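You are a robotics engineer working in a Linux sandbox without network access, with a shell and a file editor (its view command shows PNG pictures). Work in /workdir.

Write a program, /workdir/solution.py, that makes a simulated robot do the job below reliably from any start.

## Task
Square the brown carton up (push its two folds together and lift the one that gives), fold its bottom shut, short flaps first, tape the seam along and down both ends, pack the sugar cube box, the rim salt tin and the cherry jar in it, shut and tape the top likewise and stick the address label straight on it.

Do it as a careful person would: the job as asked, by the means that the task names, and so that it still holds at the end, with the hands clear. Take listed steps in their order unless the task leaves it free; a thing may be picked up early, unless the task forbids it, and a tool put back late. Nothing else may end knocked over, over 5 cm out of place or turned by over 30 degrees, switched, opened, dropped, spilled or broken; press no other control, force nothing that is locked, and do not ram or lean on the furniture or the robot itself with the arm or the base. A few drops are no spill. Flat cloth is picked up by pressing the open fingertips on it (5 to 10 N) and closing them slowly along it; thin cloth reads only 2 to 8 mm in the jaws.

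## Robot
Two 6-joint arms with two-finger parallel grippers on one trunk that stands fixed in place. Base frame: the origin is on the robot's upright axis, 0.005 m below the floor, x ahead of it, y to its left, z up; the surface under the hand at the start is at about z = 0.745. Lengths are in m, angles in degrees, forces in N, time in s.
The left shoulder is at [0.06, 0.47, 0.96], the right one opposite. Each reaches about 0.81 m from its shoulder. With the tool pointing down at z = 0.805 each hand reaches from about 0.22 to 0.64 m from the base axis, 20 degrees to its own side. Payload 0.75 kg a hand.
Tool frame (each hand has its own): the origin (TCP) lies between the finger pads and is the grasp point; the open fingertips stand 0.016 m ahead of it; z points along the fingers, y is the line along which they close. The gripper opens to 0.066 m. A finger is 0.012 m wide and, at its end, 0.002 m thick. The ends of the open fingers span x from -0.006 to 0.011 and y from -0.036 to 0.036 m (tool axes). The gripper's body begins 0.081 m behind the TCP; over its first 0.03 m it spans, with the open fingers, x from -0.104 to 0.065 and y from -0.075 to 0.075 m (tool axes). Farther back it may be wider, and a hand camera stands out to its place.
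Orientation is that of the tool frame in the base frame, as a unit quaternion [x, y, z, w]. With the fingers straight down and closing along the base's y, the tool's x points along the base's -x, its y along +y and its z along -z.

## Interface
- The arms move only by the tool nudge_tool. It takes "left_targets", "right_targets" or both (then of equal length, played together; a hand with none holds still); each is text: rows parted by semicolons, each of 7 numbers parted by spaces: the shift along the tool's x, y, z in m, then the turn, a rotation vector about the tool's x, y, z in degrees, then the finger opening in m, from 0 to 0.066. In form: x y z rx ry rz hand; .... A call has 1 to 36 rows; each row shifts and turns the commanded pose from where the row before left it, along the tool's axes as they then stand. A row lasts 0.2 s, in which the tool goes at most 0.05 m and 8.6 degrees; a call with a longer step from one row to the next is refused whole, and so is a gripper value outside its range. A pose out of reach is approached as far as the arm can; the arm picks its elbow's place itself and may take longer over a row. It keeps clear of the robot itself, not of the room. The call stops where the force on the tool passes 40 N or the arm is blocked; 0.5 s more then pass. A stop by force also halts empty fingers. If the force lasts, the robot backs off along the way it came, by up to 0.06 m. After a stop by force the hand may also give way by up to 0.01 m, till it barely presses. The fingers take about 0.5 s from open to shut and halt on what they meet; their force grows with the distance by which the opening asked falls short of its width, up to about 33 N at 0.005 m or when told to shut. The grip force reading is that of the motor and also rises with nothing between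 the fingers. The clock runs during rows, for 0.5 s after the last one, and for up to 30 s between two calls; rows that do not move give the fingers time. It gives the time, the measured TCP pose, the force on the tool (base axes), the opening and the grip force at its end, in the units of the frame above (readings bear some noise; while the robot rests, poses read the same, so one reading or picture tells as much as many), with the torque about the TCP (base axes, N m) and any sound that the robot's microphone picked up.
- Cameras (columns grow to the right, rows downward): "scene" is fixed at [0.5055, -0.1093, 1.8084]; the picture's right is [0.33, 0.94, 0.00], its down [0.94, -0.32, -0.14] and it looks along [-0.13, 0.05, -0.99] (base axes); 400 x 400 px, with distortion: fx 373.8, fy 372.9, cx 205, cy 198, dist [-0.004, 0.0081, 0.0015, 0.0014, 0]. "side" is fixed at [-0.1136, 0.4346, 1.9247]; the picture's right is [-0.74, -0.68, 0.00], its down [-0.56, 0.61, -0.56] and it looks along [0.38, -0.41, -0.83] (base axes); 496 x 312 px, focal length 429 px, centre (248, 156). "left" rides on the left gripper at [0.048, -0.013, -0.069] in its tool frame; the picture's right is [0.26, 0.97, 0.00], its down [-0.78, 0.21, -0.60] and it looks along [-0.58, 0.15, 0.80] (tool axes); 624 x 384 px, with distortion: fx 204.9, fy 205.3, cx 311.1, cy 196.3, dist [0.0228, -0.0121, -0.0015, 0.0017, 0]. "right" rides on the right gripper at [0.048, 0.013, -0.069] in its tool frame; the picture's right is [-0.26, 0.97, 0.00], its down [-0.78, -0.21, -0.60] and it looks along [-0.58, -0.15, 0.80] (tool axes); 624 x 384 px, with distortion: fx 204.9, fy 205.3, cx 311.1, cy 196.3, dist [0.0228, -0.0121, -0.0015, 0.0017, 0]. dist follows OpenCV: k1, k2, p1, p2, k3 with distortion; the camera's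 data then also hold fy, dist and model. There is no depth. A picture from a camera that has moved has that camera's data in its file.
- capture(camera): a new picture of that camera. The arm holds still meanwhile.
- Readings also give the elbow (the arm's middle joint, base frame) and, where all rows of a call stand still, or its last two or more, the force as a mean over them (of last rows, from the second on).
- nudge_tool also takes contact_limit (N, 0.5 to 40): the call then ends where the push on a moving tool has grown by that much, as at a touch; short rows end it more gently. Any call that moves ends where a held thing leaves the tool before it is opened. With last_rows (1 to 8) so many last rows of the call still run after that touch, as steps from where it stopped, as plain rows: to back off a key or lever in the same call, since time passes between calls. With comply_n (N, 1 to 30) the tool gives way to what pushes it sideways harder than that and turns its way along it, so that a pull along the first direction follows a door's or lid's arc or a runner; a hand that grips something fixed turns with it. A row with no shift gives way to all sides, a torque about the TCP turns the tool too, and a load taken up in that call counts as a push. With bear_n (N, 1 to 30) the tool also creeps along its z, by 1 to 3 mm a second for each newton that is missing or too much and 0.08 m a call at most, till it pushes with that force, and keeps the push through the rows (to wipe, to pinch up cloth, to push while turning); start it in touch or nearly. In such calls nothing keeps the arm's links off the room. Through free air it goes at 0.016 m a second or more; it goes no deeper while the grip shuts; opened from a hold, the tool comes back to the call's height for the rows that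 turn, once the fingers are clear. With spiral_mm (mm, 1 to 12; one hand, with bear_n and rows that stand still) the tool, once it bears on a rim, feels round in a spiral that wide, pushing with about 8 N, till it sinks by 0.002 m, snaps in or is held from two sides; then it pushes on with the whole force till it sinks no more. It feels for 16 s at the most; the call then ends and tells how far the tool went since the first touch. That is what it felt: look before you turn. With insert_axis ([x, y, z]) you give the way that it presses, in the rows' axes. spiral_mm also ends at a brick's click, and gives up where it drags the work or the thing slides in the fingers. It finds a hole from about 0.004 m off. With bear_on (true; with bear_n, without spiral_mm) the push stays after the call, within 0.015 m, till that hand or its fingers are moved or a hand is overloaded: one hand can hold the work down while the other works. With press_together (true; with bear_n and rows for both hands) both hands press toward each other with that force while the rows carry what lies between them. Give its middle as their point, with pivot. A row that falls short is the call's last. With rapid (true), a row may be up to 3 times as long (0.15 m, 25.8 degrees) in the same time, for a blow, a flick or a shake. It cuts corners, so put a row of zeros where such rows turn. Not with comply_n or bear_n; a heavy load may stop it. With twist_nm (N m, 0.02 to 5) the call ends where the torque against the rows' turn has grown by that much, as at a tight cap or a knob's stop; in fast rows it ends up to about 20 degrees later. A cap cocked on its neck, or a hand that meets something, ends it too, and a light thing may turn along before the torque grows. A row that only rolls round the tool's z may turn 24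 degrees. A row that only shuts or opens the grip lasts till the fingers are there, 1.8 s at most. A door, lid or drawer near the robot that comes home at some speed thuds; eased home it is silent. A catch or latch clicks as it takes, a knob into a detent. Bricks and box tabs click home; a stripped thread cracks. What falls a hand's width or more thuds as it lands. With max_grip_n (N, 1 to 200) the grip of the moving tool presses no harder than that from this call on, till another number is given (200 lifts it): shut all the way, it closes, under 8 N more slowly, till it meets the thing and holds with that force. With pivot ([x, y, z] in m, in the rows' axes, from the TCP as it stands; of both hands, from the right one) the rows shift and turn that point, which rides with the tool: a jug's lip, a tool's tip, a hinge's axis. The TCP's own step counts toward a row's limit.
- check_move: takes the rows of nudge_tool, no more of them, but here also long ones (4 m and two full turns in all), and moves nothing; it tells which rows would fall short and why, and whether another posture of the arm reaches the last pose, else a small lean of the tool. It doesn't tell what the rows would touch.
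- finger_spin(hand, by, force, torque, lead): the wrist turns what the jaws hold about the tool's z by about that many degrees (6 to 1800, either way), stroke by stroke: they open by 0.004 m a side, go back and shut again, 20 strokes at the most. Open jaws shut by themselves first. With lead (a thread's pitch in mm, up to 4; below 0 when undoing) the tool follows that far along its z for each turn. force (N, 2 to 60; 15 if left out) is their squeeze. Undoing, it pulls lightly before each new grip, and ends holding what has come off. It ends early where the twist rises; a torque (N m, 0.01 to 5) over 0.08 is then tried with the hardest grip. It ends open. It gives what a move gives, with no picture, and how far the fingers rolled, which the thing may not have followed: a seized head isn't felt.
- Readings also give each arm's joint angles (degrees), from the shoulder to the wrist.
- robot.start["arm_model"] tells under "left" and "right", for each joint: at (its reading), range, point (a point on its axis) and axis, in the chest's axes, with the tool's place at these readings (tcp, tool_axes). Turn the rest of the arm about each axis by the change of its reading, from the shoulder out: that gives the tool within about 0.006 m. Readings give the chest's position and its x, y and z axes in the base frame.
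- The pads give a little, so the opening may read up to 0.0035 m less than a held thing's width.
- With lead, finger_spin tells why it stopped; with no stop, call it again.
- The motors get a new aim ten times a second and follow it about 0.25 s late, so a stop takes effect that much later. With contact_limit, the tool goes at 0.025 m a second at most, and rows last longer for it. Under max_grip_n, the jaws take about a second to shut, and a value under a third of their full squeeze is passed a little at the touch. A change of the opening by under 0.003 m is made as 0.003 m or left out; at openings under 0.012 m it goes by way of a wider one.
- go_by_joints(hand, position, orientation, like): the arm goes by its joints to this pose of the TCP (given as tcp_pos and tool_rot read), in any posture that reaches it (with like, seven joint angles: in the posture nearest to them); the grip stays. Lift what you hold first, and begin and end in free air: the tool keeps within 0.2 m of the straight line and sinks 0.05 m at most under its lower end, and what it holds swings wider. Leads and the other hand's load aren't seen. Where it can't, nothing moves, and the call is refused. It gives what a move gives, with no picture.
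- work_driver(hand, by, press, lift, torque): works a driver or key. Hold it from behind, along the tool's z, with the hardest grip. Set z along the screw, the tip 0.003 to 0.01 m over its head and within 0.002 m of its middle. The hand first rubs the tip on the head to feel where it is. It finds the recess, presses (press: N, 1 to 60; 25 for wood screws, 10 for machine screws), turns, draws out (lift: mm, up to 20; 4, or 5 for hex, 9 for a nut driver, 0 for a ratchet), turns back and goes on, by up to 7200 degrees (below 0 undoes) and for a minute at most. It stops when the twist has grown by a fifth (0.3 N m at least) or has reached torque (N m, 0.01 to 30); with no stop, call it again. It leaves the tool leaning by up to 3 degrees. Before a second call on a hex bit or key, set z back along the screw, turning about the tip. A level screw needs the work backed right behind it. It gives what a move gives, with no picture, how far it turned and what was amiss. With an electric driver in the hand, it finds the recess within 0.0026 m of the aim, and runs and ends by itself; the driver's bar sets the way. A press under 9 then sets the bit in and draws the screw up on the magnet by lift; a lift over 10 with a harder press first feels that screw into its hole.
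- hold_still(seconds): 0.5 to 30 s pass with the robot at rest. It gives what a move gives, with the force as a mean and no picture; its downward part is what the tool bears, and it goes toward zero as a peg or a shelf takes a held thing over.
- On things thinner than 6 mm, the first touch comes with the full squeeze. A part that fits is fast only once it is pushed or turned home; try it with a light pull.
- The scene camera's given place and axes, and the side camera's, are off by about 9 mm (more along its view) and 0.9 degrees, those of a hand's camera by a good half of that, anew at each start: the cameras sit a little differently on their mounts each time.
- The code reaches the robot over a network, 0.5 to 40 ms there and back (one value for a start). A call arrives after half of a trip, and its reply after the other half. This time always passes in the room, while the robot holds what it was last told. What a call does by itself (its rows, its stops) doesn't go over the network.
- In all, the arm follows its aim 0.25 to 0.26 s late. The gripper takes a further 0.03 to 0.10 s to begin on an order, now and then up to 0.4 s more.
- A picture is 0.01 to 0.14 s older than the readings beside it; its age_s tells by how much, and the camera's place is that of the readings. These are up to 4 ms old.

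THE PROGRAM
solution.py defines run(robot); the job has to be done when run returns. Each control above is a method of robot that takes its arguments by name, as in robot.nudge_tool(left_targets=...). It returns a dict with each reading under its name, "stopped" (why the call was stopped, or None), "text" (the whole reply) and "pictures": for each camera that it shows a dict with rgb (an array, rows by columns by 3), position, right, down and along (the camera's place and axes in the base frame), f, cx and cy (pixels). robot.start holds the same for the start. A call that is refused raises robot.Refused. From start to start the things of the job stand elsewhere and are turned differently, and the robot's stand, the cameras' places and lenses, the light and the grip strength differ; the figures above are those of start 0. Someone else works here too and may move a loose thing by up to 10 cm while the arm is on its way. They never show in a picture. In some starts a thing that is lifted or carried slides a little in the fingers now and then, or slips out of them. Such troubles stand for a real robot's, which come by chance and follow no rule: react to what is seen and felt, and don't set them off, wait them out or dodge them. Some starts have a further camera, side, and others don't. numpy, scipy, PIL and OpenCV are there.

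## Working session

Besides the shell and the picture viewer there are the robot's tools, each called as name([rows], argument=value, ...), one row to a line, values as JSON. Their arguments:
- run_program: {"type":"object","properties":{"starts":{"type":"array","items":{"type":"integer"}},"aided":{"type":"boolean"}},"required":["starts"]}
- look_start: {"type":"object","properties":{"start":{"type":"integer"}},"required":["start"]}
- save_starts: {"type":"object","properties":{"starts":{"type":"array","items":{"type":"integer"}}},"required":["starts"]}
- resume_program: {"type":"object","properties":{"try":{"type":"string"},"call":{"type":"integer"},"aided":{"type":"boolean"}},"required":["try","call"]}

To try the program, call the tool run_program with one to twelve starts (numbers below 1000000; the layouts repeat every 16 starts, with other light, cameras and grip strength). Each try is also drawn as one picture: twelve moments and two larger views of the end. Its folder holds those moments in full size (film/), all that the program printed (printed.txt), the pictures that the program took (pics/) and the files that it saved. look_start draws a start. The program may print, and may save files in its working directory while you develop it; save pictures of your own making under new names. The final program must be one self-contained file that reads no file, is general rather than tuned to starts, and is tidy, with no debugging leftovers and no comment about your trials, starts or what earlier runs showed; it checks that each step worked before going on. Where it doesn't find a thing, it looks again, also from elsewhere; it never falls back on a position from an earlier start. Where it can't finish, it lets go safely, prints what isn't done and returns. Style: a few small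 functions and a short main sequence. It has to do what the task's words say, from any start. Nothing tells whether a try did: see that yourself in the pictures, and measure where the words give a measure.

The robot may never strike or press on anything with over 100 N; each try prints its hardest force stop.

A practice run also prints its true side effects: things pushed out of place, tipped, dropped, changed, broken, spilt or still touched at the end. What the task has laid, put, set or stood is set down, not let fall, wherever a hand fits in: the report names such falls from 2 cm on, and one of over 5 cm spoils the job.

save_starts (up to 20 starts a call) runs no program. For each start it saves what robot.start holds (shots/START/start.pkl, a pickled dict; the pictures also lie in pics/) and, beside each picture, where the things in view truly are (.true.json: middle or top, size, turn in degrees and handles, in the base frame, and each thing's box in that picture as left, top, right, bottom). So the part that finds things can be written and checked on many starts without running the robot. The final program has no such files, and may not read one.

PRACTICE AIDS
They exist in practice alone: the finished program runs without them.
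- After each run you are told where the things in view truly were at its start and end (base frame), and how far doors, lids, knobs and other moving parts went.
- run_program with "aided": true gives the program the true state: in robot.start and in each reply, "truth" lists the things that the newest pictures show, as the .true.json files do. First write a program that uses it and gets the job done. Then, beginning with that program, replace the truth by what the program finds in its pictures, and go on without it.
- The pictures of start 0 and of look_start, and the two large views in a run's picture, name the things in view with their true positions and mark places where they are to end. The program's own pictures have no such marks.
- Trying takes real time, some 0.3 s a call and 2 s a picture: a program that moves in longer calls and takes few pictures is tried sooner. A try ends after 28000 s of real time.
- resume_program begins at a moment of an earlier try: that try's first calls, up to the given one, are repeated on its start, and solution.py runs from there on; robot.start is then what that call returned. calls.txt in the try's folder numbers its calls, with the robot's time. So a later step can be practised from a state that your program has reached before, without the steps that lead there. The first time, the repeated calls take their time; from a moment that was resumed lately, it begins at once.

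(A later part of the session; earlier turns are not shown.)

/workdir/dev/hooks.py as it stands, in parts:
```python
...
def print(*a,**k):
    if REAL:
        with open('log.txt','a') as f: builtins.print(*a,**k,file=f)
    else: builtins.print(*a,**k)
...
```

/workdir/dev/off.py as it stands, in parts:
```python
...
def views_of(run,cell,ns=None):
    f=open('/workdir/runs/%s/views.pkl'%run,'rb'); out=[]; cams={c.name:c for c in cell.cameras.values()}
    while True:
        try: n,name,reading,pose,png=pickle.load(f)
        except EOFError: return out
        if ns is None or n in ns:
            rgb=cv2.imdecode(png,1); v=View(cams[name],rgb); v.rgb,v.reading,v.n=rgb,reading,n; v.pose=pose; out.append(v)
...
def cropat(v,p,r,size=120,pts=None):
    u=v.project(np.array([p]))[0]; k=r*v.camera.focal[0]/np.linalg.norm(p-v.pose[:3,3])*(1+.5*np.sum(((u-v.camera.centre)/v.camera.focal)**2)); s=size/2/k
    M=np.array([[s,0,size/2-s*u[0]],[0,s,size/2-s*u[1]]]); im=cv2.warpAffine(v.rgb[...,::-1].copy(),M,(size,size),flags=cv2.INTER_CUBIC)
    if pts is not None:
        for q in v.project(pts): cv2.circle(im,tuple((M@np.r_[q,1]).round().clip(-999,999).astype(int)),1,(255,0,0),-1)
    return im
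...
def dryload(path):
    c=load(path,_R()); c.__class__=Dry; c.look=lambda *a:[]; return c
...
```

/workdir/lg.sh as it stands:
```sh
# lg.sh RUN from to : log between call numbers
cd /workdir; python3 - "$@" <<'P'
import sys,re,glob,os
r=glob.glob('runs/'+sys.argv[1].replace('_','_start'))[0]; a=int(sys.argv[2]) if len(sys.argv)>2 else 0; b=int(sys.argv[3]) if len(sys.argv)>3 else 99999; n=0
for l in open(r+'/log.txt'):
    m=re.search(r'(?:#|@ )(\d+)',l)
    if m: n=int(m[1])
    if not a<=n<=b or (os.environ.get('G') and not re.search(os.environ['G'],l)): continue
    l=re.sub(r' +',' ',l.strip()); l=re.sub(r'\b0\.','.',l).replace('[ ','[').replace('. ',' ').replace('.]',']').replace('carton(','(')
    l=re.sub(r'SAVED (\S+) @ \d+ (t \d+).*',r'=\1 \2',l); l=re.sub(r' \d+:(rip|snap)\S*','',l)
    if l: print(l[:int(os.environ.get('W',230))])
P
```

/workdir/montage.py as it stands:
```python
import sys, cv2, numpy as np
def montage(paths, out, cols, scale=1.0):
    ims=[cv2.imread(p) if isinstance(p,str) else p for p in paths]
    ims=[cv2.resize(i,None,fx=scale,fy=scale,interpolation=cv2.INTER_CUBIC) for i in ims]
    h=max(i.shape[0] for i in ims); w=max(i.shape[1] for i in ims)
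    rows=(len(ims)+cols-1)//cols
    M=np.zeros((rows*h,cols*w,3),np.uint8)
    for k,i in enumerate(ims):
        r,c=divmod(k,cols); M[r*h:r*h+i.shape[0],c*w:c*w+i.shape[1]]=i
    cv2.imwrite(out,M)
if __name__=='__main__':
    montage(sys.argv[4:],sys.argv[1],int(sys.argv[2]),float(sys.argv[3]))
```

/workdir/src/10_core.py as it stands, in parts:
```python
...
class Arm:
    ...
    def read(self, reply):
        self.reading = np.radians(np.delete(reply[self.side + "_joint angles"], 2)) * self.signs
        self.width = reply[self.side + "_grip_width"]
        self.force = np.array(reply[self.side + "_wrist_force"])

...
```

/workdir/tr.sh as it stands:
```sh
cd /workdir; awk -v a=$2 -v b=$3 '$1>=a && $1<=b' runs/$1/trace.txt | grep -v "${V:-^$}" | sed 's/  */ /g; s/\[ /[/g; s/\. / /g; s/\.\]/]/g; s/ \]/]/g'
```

```bash
cd /workdir; W=150 G='spot|FAILED|thud' sh lg.sh 142_277 333 480 | cut -c1-90 | head -20; echo; W=170 sh lg.sh 142_275 240 300 | grep -v "^=fail\|^#[0-9]* err\|^?"; echo; W=170 sh lg.sh 142_272 46 150 | grep -v "^=fail\|^#[0-9]* err";  sh tr.sh 142_start272 68 90; cat > tmp/a.py <<'E'
exec(open('dev/off.py').read())
run='142_start277'; c=dryload(run+'/shut319'); vs=views_of(run,c,range(320,400)); p=np.array([.66,-.62,.76])
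print([(v.n,v.camera.name[0]) for v in vs])
ims=[cropat(v,p,.22,300) for v in vs if v.camera.name=='right']; ims=[i for i in ims if i.mean()>30][:8]; ims+=[0*ims[0]]*(8-len(ims))
cv2.imwrite('tmp/m.png',np.vstack([np.hstack(ims[:4]),np.hstack(ims[4:])]))
E
python3 tmp/a.py
```

```text
FAILED something has slipped out of the fingers ['tape', 'perform', 'run_tape', 'enter', '
spot gun .37 (.520 -.657 41) [-144 -32] 11
?room_to_tape 0s [(.400 -.178 -43) 118 0] room 15; ?take_gun 0s [gun(.520 -.657 41)] room 
spot gun .29 NO
spot gun .44 (.544 -.674 28) [12 9] -12
FAILED the tape gun has been moved ['tape', 'take_gun', 'confirm']
?room_to_tape 0s [(.400 -.177 -44) 118 0] room 15; ?take_gun 0s [gun(.544 -.674 28)] room 
spot gun .30 (.516 -.660 41) [-16 23] 1
FAILED the tape gun has been moved ['tape', 'take_gun', 'confirm']
?room_to_tape 0s [(.400 -.177 -43) 118 0] room 15; ?take_gun 0s [gun(.516 -.660 41)] room 
spot gun .29 NO
spot gun .42 (.519 -.677 32) [-13 6] -8
FAILED the tape gun has been moved ['tape', 'take_gun', 'confirm']
?room_to_tape 0s [(.399 -.178 -43) 118 0] room 15; ?take_gun 0s [gun(.519 -.677 32)] room 
spot gun .30 NO
spot gun .43 (.520 -.677 33) [-12 6] -7
FAILED the tape gun has been moved ['tape', 'take_gun', 'confirm']

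#245 nudge_tool stopped in row 18 (right hand): the held thing left the tool; the commanded pose is now the measured one
FAILED something has slipped out of the fingers ['tape', 'take_gun', 'move', 'move', 'play', 'play', 'require']
spot gun .79 (.437 -.616 -12) [11 1] 1
#267 LOC (.387 -.180 -44) moved (.000 -.000 -0) skew -4 hits [117] err [-3 -6 -1] yaw .3 roll 0 tilt .0 th 92 fl 89 89 86 88 | 0 ? 1 0
#280 gun believed [5 - 21] -15.6 true [-4 -2 22] in -1.0 out -16.3 w 21.9
plan run_tape 0s room 14 [(.387 -.180 -44) 118 0]
#286 gun believed [3 - 13] -18.7 true [3 -6 16] in -.3 out -19.1 w 21.7
#288 run_ta r[1 -1 -4] err [-3 -6 -1] yaw .3 roll -0 tilt .0 th 92 fl 89 89 87 88 | 0 ? ? 0
#293 run_ta r[2 -3 11] err [-4 -7 -1] yaw .3 roll -0 tilt .0 th 92 fl 90 90 90 90 | 0 ? ? 0
#297 run_ta l[-  3] err [-4 -7 -1] yaw .3 roll -0 tilt .0 th 92 fl 90 90 90 90 | 0 ? ? 0

#46 LOC (.407 -.190 -2) moved (.001 .001 0) skew 0 hits [261] err [ -4 3] yaw -.1 th 2 fl 0 0 0 0 | 0 ? ? 0
?open_flat 0s no; ?open_the_carton 6s no; plan open_the_carton 0s room 15 [(.380 -.180 5) .06]
?open_the_carton 0s no; plan move_it_away 0s room 15 [(.381 -.613 7)]
plan remove 0s room 15 [shove_gun gun(.381 -.583 7) (.381 -.613 7) 90 0]
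spot gun .77 (.384 -.585 6) [3 2] -2
?open_the_carton 0s no; plan move_it_away 2s room 1 [(.475 -.002 19)]
plan remove 0s room 1 [move_good box(.505 -.032 -11) (.475 -.002 19) 1 0 75]
spot box .86 (.502 -.032 -11) [-3 5] 0
#73 nudge_tool stopped in row 4 (right hand): the force on the tool passed its limit at 40 N (the readings are from after the stop); the commanded pose is now the measure
#77 nudge_tool stopped in row 3 (right hand): the force on the tool passed its limit at 40 N (the readings are from after the stop); the commanded pose is now the measure
#80 nudge_tool stopped in row 3 (right hand): the force on the tool passed its limit at 40 N (the readings are from after the stop); the commanded pose is now the measure
#83 nudge_tool stopped in row 3 (right hand): the force on the tool passed its limit at 40 N (the readings are from after the stop); the commanded pose is now the measure
FAILED a move was cut short ['square_up', 'lay_out', 'make_room', 'move_away', 'perform', 'remove', 'h', 'move_good', 'move', 'move', 'play', 'play', 'require']
#106 LOC (.407 -.190 -2) moved (.000 -.000 -0) skew 0 hits [255] err [ -4 3] yaw -.0 th 2 fl 0 0 0 0 | 0 ? ? 0
#115 LOC (.406 -.190 -2) moved (-.001 -.000 0) skew 0 hits [263] err [1 -4 3] yaw -.1 th 2 fl 0 0 0 0 | 0 ? ? 0
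?open_flat 0s no; ?open_the_carton 5s no; plan open_the_carton 0s room 15 [(.380 -.180 5) .06]
?open_the_carton 0s [(.380 -.180 5) .06] room 15; ?open_the_carton 0s no; plan move_it_away 3s room 3 [(.472 -.002 19)]
plan remove 0s room 3 [move_good box(.502 -.032 -11) (.472 -.002 19) 1 0 75]
spot box .86 (.504 -.030 -11) [-4 5] -0
FAILED the right arm does not reach ['square_up', 'lay_out', 'make_room', 'move_away', 'perform', 'remove', 'h', 'move_good', 'reach_good', 'move', 'move', 'trace']
#140 LOC (.406 -.190 -2) moved (.000 .000 0) skew 0 hits [254] err [1 -4 3] yaw -.1 th 2 fl 0 0 0 0 | 0 ? ? 0
#149 LOC (.406 -.190 -2) moved (-.000 .000 -0) skew 0 hits [263] err [1 -4 3] yaw -.1 th 2 fl 0 0 0 0 | 0 ? ? 0
?open_flat 0s no; ?open_the_carton 8s no; plan open_the_carton 1s room 15 [(.380 -.180 5) .06]
?open_the_carton 0s [(.380 -.180 5) .06] room 15; ?open_the_carton 0s no; plan move_it_away 7s room -1 [(.504 .000 19)]
plan remove 0s room -1 [move_good box(.504 -.030 -11) (.504 .000 19) 1 0 62]
spot box .87 (.504 -.030 -11) [-4 5] -0
68 reach_good l[584 472 1177] e[-5.9 2.2 16.8] f[-3 0 -2] w65.9 r[503 -30 763] e[1.1 1.8 4.8] f[-20 -23 6] w65.6
69 settle l[584 472 1177] e[-5.9 2.2 16.8] f[-2 0 0] w65.9 r[500 -35 755] e[-0.5 -1.3 -3.8] f[23 30 -8] w65.6
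70 jaws l[584 472 1177] e[-5.9 2.2 16.8] f[-3 0 0] w65.9 r[501 -35 757] e[0.4 -1.3 -1.1] f[15 18 -1] w49.0
71 move_good l[584 472 1177] e[-5.9 2.2 16.8] f[-2 -1 -1] w65.9 r[501 -32 840] e[-0.5 0.1 -3.4] f[-1 -1 -9] w49.0
72 move_good l[584 472 1177] e[-5.9 2.2 16.8] f[-2 0 -1] w65.9 r[501 -32 840] e[-0.5 0.1 -3.4] f[-2 -1 -9] w49.0
85 move_good r[492 -21 839] e[-0.1 -0.2 -1.1] f[-8 -10 -4] w49.0
87 swing r[504 -31 765] e[3.2 2.5 6.7] f[-6 -7 4] w49.0
88 jaws r[504 -32 763] e[3.2 1.6 4.7] f[-21 -25 4] w65.9
89 put_back r[500 -36 859] e[0.5 -0.7 -2.7] f[21 27 -1] w65.9
90 jaws r[500 -37 859] e[0.1 -1.8 -3] f[21 26 -2] w65.9
[(325, 'r'), (331, 'r'), (347, 'r'), (348, 's'), (354, 'r'), (355, 's'), (360, 'r'), (366, 'r'), (367, 's'), (373, 'r'), (374, 's'), (385, 'r'), (386, 's'), (391, 'r'), (397, 'r'), (398, 's')]
```

View /workdir/tmp/m.png

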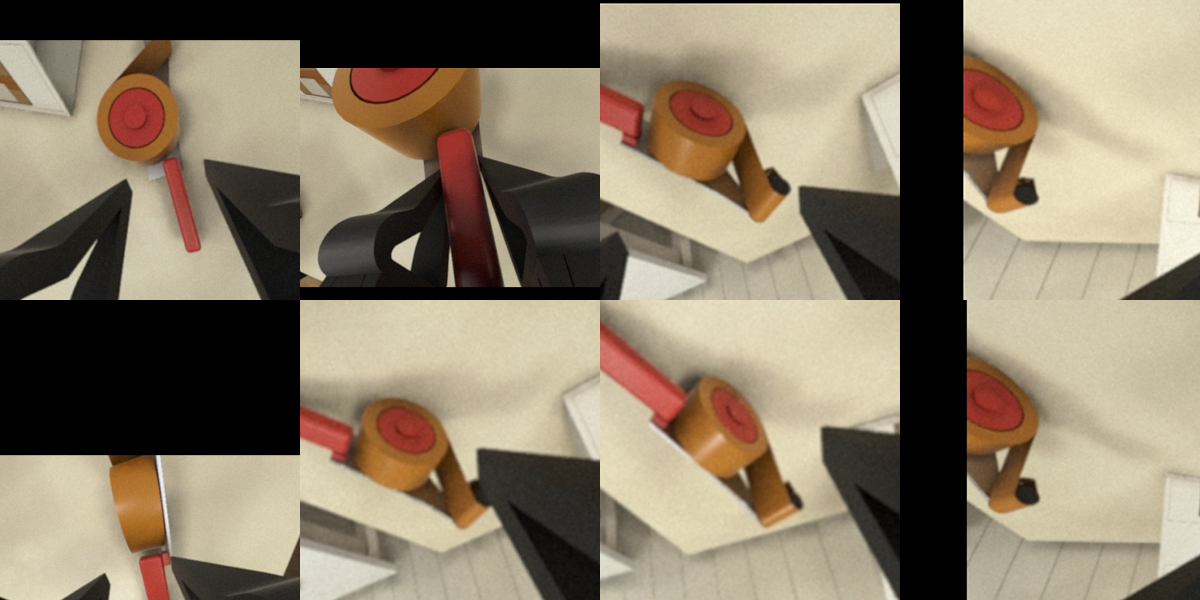

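```bash
cd /workdir; wc -l src/*.py; cat src/50_tape.py src/90_main.py
```

```text
  428 src/10_core.py
  170 src/20_view.py
  130 src/22_things.py
   60 src/25_eyes.py
  182 src/28_cell.py
  105 src/30_plan.py
  252 src/40_carton.py
  188 src/45_flaps.py
  120 src/50_tape.py
  179 src/60_pack.py
   57 src/70_label.py
   47 src/90_main.py
 1918 total


# ---------------------------------------------------------------- the tape gun

GUN_GRASP = tips([-0.033, -0.019, 0.012], 0, 56, 180)
GUN_PADS, GUN_HUB = (-0.033, 0, 0.012), ring(0.038, 0.053, 0.036, 0.008, 100)
GUN_BALLS = np.array([(0.01, 0, 0.029, 0), (-0.14, -0.019, 0.029, 0.018), (-0.1, -0.019, 0.029, 0.018),
                      (0.11, -0.025, 0.029, 0.028), (0.14, -0.051, 0.012, 0.013), (0.14, -0.051, 0.046, 0.013),
                      *((*point, 0.031) for point in ring(0.027, 0.029, 0.033, 0.008, 6))])
TAPED = [(line(-0.11, 0.11, 0, SHUT), line(-0.11, 0.11, y, SHUT), WARM, 0.25) for y in (-0.05, 0.05)]
ROLLER, ON_WALL, ON_TOP = shift(0.14, -0.051, 0.029), LONG + 0.0125, SHUT + 0.012


def shove_gun(rig, gun, end, dip, roll):
    """Slides the tape gun over the table by its handle."""
    right, grasp = rig.right, tips([-0.052, -0.019, 0.018], 0, dip, roll)
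    rig.stand(apply(end, [(0.033, 0.008, 0), (-0.04, 0.008, 0)]))
    right.grip = 0.05
    rig.enter({right: [shift(z=0.15) @ gun.pose @ grasp, gun.pose @ grasp, end @ grasp]})
    rig.confirm(right, gun)
    rig.move({right: [gun.pose @ shift(z=0.05) @ grasp, gun.pose @ grasp]})
    rig.jaws(right, 0)
    rig.holds(right, 0.015, 0.028, gun.name)
    rig.move({right: [between(gun.pose, end, share) @ grasp for share in (0.5, 1)]}, step=0.008, degrees=2)
    rig.jaws(right, 0.05)
    rig.move({right: [shift(z=0.15) @ end @ grasp]}, step=0.02)


def hold_gun(arm, seat):
    """Notes that a hand holds the tape gun at a pose in the tool's frame."""
    arm.held, arm.load = seat, (0.42, np.c_[apply(seat, GUN_BALLS[:, :3]), GUN_BALLS[:, 3]])


def check_gun(rig):
    """Measures how the tape gun has slid and swung in the fingers, by the outline of its roll's red hub."""
    right = rig.right
    rig.holds(right, 0.015, 0.028, "tape gun")
    for view in rig.look(right):
        view.figure = np.clip((view.tone - view.camera.card) @ RED / 0.5, 0, 1.1)
        fits = []
        for rough in (-10, 0, 10, 20):
            def seat(numbers):
                return inverse(GUN_GRASP) @ shift(*numbers[:3]) @ turn(Y, rough + numbers[3], GUN_PADS)

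            numbers, hits = fit_edges([view], lambda trial: apply(right.pose @ seat(trial), GUN_HUB),
                                      np.array([0.01, 0.004, 0.01, 10]), (36, 24, 14, 8, 5, 4))
            fits.append((hits, np.hypot(numbers[0] / 2, numbers[2]), seat(numbers * (1, 0, 1, 1))))
        hits, slid, seat = max(fits, key=lambda fit: fit[0])
        require(hits > 14 and slid < 0.012, "the tape gun has slipped in the fingers")
        hold_gun(right, seat)


def take_gun(rig, gun):
    """Lifts the tape gun by its handle, close to the roll."""
    right = rig.right
    right.grip = 0.045
    rig.enter({right: [gun.pose @ shift(-0.03, 0, 0.15) @ GUN_GRASP, gun.pose @ GUN_GRASP]})
    rig.confirm(right, gun)
    rig.move({right: [gun.pose @ shift(z=0.07) @ GUN_GRASP, gun.pose @ GUN_GRASP]})
    rig.settle(right)
    rig.jaws(right, 0)
    rig.holds(right, 0.015, 0.028, gun.name)
    right.cargo, right.taken = gun, right.q
    hold_gun(right, inverse(GUN_GRASP))
    rig.move({right: [gun.pose @ shift(z=0.09) @ GUN_GRASP]}, step=0.008)
    check_gun(rig)


def return_gun(cell):
    gun = cell.things["gun"]
    cell.find(gun, [], gun.pose[:3, 3], 0.1, [cell.right])
    if np.any(np.greater(apart(gun.pose, cell.gun_home), (0.025, 12))):
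        perform(cell, remove, removals(gun, cell.gun_home), cell.besides(gun))
        gun.pose = cell.gun_home
        cell.confirm(cell.right, gun)


def roller_at(frame, seat, x, z, angle, push_x=0.0, push_z=0.0):
    """The hand's pose that has the gun's roller at (x, z) of the carton with its handle at an angle from the way it goes,
    allowing for how the grip gives under the roller's push."""
    handle = -heading(0, angle)
    roller = shift(x, 0, z)
    roller[:3, :3] = np.column_stack([-handle, np.cross(Y, handle), -Y])
    hand, push = roller @ inverse(seat @ ROLLER), np.array([push_x, 0, push_z])
    pads = apply(hand, (0, 0, 0.012))
    torque = np.cross(roller[:3, 3] - pads, push) @ hand[:3, 0]
    return frame @ shift(*0.002 * push) @ turn(hand[:3, 0], 20 * torque, pads) @ hand


def run_tape(rig, frame, angle, aside):
    """Rolls tape up the far end wall, along the seam and down the near one, and cuts it. The left hand holds the carton."""
    left, right = rig.arms
    low = max(0.015, ROBOT_BASE[1][2] - 0.031 - frame[2, 3])
    onto = [(0.16, 0.12, 100), (0.155, 0.012, angle), (ON_WALL, 0.012, angle)]
    up = [(ON_WALL, 0.012, angle, -4.5), (ON_WALL, 0.048, angle, -4.5), (ON_WALL, ON_TOP, angle - 8, -3),
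          (0.095, ON_TOP, 84, 0, -6), (0.06, ON_TOP, 80, 0, -6)]
    along = [(-0.122, ON_TOP, 80, 0, -6), (-0.122, ON_TOP, 78), (-0.13, ON_TOP, 45), (-0.141, 0.064, 25),
             (-0.142, 0.04, 22), (-ON_WALL, 0.04, 22, 4.5), (-ON_WALL, low, 22, 4.5)]
    cut = [(-0.142, low, 40), (-0.15, 0, 65), (-0.165, -0.015, 75)]

    def route(stages):
        return [roller_at(frame, right.held, *stage) for stage in stages]

    rig.enter({right: route(onto + up + along + cut)})
    check_gun(rig)
    rig.move({right: route(onto)})
    rig.leave(0.1 * (right.goal[2] - PUSHING_ELBOW))
    rig.bear(left, 18)
    rig.move({right: route(up)}, step=0.005, degrees=2.5)
    rig.bear(left, 0)
    holds = [frame @ tips([x, 0.066, 0.06], -35, 32, -30) for x in (-0.03, -0.05, -0.07)]
    left.grip, beside = 0.0, next((hold for hold in holds if left.postures(hold @ shift(z=0.006))), holds[-1])
    rig.move({left: [shift(z=0.025) @ left.aim, shift(z=0.02) @ beside, beside]})
    rig.bear(left, 22)
    rig.move({right: route(along)}, step=0.005, degrees=2.5)
    away = frame @ shift(*-0.075 * heading(-aside)) @ inverse(frame) @ route(cut)[-1]
    rig.move({right: [*route(cut), away]}, step=0.006, degrees=3)
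    rig.move({right: [shift(z=0.06) @ away, *route([(-0.17, 0.11, 75), (0.05, 0.12, 80)])]}, step=0.015)
    rig.bear(left, 0)
    rig.move({left: [shift(z=0.03) @ beside @ shift(z=-0.03)]})


# ---------------------------------------------------------------- the job

JOB = [("square the carton up", square_up),
       ("fold its bottom shut", stand_on_end, crease, place_for_taping, shut),
       ("tape the bottom", tape),
       ("pack the goods", turn_upright, pack_one, pack_one, pack_one),
       ("fold the top shut", crease, place_for_taping, shut),
       ("tape the top", tape),
       ("stick the label on", label),
       ("put the tape gun back", return_gun)]


def recover(cell, arms):
    """Lets go after a mishap, and looks for whatever has slipped out of a hand and for the carton."""
    losses = {arm: np.r_[arm.pose[:2, 3], arm.cargo.pose[2, 3]] for arm in arms if arm.lost_load}
    cell.let_go(*arms)
    require(all(arm.load is NO_LOAD for arm in arms), "a hand cannot set its load down")
    for arm, below in losses.items():
        cell.find(arm.cargo, [], below, 0.2, arms)
    cell.locate(cell.carton, arms=arms)


def attempt(cell, step):
    """Tries a step up to five times, letting go and looking again in between. If room was short, it makes do with less."""
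    cell.daring = 0.0
    for _ in range(4):
        try:
            return step(cell)
        except Failed as trouble:
            cell.daring += 0.002 * isinstance(trouble, Cramped)
        recover(cell, [cell.right] if step is tape else cell.arms[::-1])
    step(cell)


def run(robot):
    cell, remaining = Cell(robot), list(JOB)
    try:
        survey(cell)
        while remaining:
            for step in remaining[0][1:]:
                attempt(cell, step)
            remaining.pop(0)
    except (Failed, robot.Refused) as trouble:
        print("Stopped because %s. Not done: %s." % (trouble, ", ".join(words for words, *_ in remaining)))
    cell.let_go(cell.right, cell.left)
```

```bash
cd /workdir; cat src/60_pack.py
```

```text
# ---------------------------------------------------------------- the goods

SLOTS = {"sugar": (0.001, [(0, 76), (180, 76)]),
         "tin": (-0.081, [(0, 115), (180, 53)]),
         "jar": (0.082, [(180, 115), (0, 53)])}


def grasp_of(good, yaw, dip):
    return tips(0.017 * heading(yaw, dip) * (1, 1, 0) + (good.boxes[0, 1, 2] / 2 - 0.007) * Z, yaw, dip)


def bearings(good):
    """The directions from which a good fits between the fingers."""
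    return range(0, 360, 30 if good.round else 180)


def reach_good(rig, arm, good, yaw, dip, hold, route, opening=OPEN):
    """Looks at a good from close by, in a posture that suits a route, and goes on to a hold on it."""
    arm.grip = OPEN
    rig.park(rig.arms[arm is rig.left])
    above = tips(0.12 * Z - 0.04 * heading(yaw), yaw, np.clip(dip, 56, 90))
    rig.enter({arm: [good.pose @ above, good.pose @ hold, *route]})
    rig.confirm(arm, good)
    arm.grip = opening
    rig.move({arm: [good.pose @ hold @ shift(z=-0.055), good.pose @ hold]})


def drag_good(rig, good, end, side, yaw, dip):
    """Slides a good over the table under the fingertips."""
    arm, (reach, _, height) = rig.arms[side], good.boxes[0, 1]
    poses, hold = [between(good.pose, end, share) for share in (0.25, 0.5, 0.75, 1)], tips(height * Z, yaw, dip)
    rig.fill(np.vstack([apply(pose, good.points) for pose in poses]))
    route = [pose @ hold for pose in poses]
    reach_good(rig, arm, good, yaw, dip, hold, route, 2 * reach - 0.03)
    rig.bear(arm, 6)
    rig.move({arm: route}, step=0.007, degrees=3)
    rig.bear(arm, 0)
    rig.move({arm: [shift(z=0.07) @ arm.aim]}, step=0.015)


def move_good(rig, good, end, side, yaw, dip, height=0.085):
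    """Picks a good up, carries it at some height and sets it down."""
    arm, grasp, (length, width, _) = rig.arms[side], grasp_of(good, yaw, dip), 2 * good.boxes[0, 1]
    rig.stand([end[:3, 3]])

    def route():
        inward = 0.2 * (height - 0.085) * unit((arm.shoulder - good.pose[:3, 3]) * (1, 1, 0))
        poses = shift(z=0.085) @ good.pose, shift(*inward + height * Z) @ good.pose, shift(z=height) @ end, end
        return [pose @ grasp for pose in poses]

    reach_good(rig, arm, good, yaw, dip, grasp, route())
    rig.settle(arm)
    rig.jaws(arm, width - 0.014, 14)
    arm.cargo, arm.taken = good, arm.q
    centres = grid(np.array([0, -0.5, 0.5]) * (length - width), [0], [0.025])
    arm.load = 0.1, np.c_[apply(inverse(grasp), centres), [0.02] * 3]
    for pose in route():
        rig.holds(arm, width - 0.008, width + 0.006, good.name)
        rig.move({arm: [pose]}, step=0.012, degrees=4)
    arm.load = NO_LOAD
    rig.jaws(arm, width + 0.01)
    rig.move({arm: [shift(z=height) @ arm.aim]}, step=0.015)


def remove(rig, motion, *option):
    motion(rig, *option)


def removals(thing, end):
    """The motions, each with its option, that might take a loose thing to another place on the table."""
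    if thing.name == "tape gun":
        return [(shove_gun, thing, end, *slant) for slant in ((90, 0), (90, 180), (60, 180))]
    turns, end = (0, -40, 40) if thing.round else (0, 180), alike(end, thing.pose)
    lifts = [(move_good, thing, end @ turn(Z, by), side, yaw, dip)
             for dip, yaw, side, by in itertools.product((90, 75, 62), bearings(thing), (0, 1), turns)]
    return lifts + [(drag_good, thing, end, side, yaw + 90, dip)
                    for dip, yaw, side in itertools.product((90, 83), bearings(thing), (0, 1))]


def move_away(cell, thing, near, check, least=-0.004):
    """Moves a loose thing to the place nearest to a pose at which it passes a rehearsed check.

    A good is kept within the left hand's reach if that can be done."""
    def move_it_away(rig, end):
        if thing.name != "tape gun":
            rig.leave(max(0.67 - np.hypot(*(end[:2, 3] - cell.left.shoulder[:2])), least + 0.001))
        rig.fill(apply(end, thing.points))
        rig.stand([end[:3, 3]])
        check(rig, thing.at(end))
        rig.also(remove, removals(thing, end))

    ends = around(near, span(0.21, 0.03), span(0.12, 0.03), [0] if thing.round else (0, -30, 30))
    end, = choose(cell, move_it_away, zip(ends), cell.besides(thing), least)
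    _, _, turned, *_ = perform(cell, remove, removals(thing, end), cell.besides(thing), least)
    thing.pose = end if thing.round else turned
    for arm in cell.arms:
        if not arm.push.any():
            cell.park(arm)


def free(cell, thing, motion, options):
    """Slides a loose thing to where a motion can take it, unless it can as it lies."""
    if not possible(cell, motion, options(thing), cell.besides(thing), 0.003):
        move_away(cell, thing, thing.pose, lambda rig, moved: rig.also(motion, options(moved)))


def make_room(cell, motion, options):
    """Chooses an option for a motion of the carton. If all are cramped, loose things are moved out of the way."""
    options, loose = list(options), [cell.things[name] for name in ("gun", *SLOTS) if name in cell.things]
    option = possible(cell, motion, options, cell.besides(cell.carton), 0.003)
    while not option:
        option = choose(cell, motion, options, cell.besides(cell.carton, *loose))
        least = min(0.005, rehearse(cell, motion, [option], [])[1] - 0.002)
        try:
            for thing in loose:
                if not possible(cell, motion, [option], [thing], least):
                    move_away(cell, thing, thing.pose,
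                              lambda rig, moved: rehearse(cell, motion, [option], [moved.grown()], least))
        except Cramped:
            loose.remove(thing)
            option = None
    return option


def stand_up(cell, jar):
    """Sets a fallen jar upright."""
    def ways(jar):
        return [(jar, jar.pose @ place(0, 0, 0.031, by) @ turn(Y, -90) @ shift(z=-0.025), side, yaw, dip)
                for by, side, (yaw, dip) in itertools.product((0, 40, -40, 80, -80), (0, 1), ((180, 38), (0, 130)))]

    free(cell, jar, move_good, ways)
    perform(cell, move_good, ways(jar), cell.besides(jar))
    cell.find(jar, [], jar.pose[:3, 3], 0.15, cell.arms)
    require(jar.round, "the jar lies on its side")


def pack(cell, name, least):
    """Puts a good in its place on the carton's floor."""
    carton, good, (x, leanings) = cell.carton, cell.things[name], SLOTS[name]
    walls = Thing("walls", None, [np.sort(np.array(box) * (side, side, 1), 0) for side in (-1, 1) for box in (
        [(0.122, -WIDE, 0), (LONG, WIDE, 0.196)], [(-LONG, 0.087, 0), (LONG, WIDE, 0.2)])], None).at(carton.pose)
    things = [*cell.besides(good, carton), walls]

    def ways(good):
        return [(good, carton.pose @ place(x, 0, 0.009, facing - yaw), side, yaw, dip, 0.23)
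                for (facing, dip), side, yaw in itertools.product(leanings, (1, 0), bearings(good))]

    if isinstance(good, Tippable) and not good.round:
        stand_up(cell, good)
    if not possible(cell, move_good, ways(good), things, least):
        handy = place(0.3, 0.03, good.pose[2, 3], 0 if good.round else 90)
        move_away(cell, good, handy, lambda rig, moved: rig.also(move_good, ways(moved), things), least)
    perform(cell, move_good, ways(good), things)
    del cell.things[name]
    cell.locate(carton)


def pack_one(cell):
    """Packs the next good that can be got at. If none can, the carton is slid aside, and then the good itself."""
    def lifts(good):
        return itertools.product([good], [good.pose], (0, 1), bearings(good), (90, 75, 62))

    def stand_aside(rig, carton):
        require(carton.pose[1, 3] < -0.235, "the carton is near the goods")

    def outside(good):
        return np.any(np.abs((inverse(cell.carton.pose) @ good.pose)[:2, 3]) > (LONG, WIDE))

    names = [name for name in SLOTS if name in cell.things and outside(cell.things[name])]
    for (stage, least), name in itertools.product(enumerate((0.004, 0.004, 0.001, -0.004)), names):
        with contextlib.suppress(Cramped):
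            if stage == 1:
                bring_carton(cell, ACROSS, stand_aside)
            if stage > 1:
                free(cell, cell.things[name], move_good, lifts)
            return pack(cell, name, least)
    require(not names, "there is no room to take a good")
```

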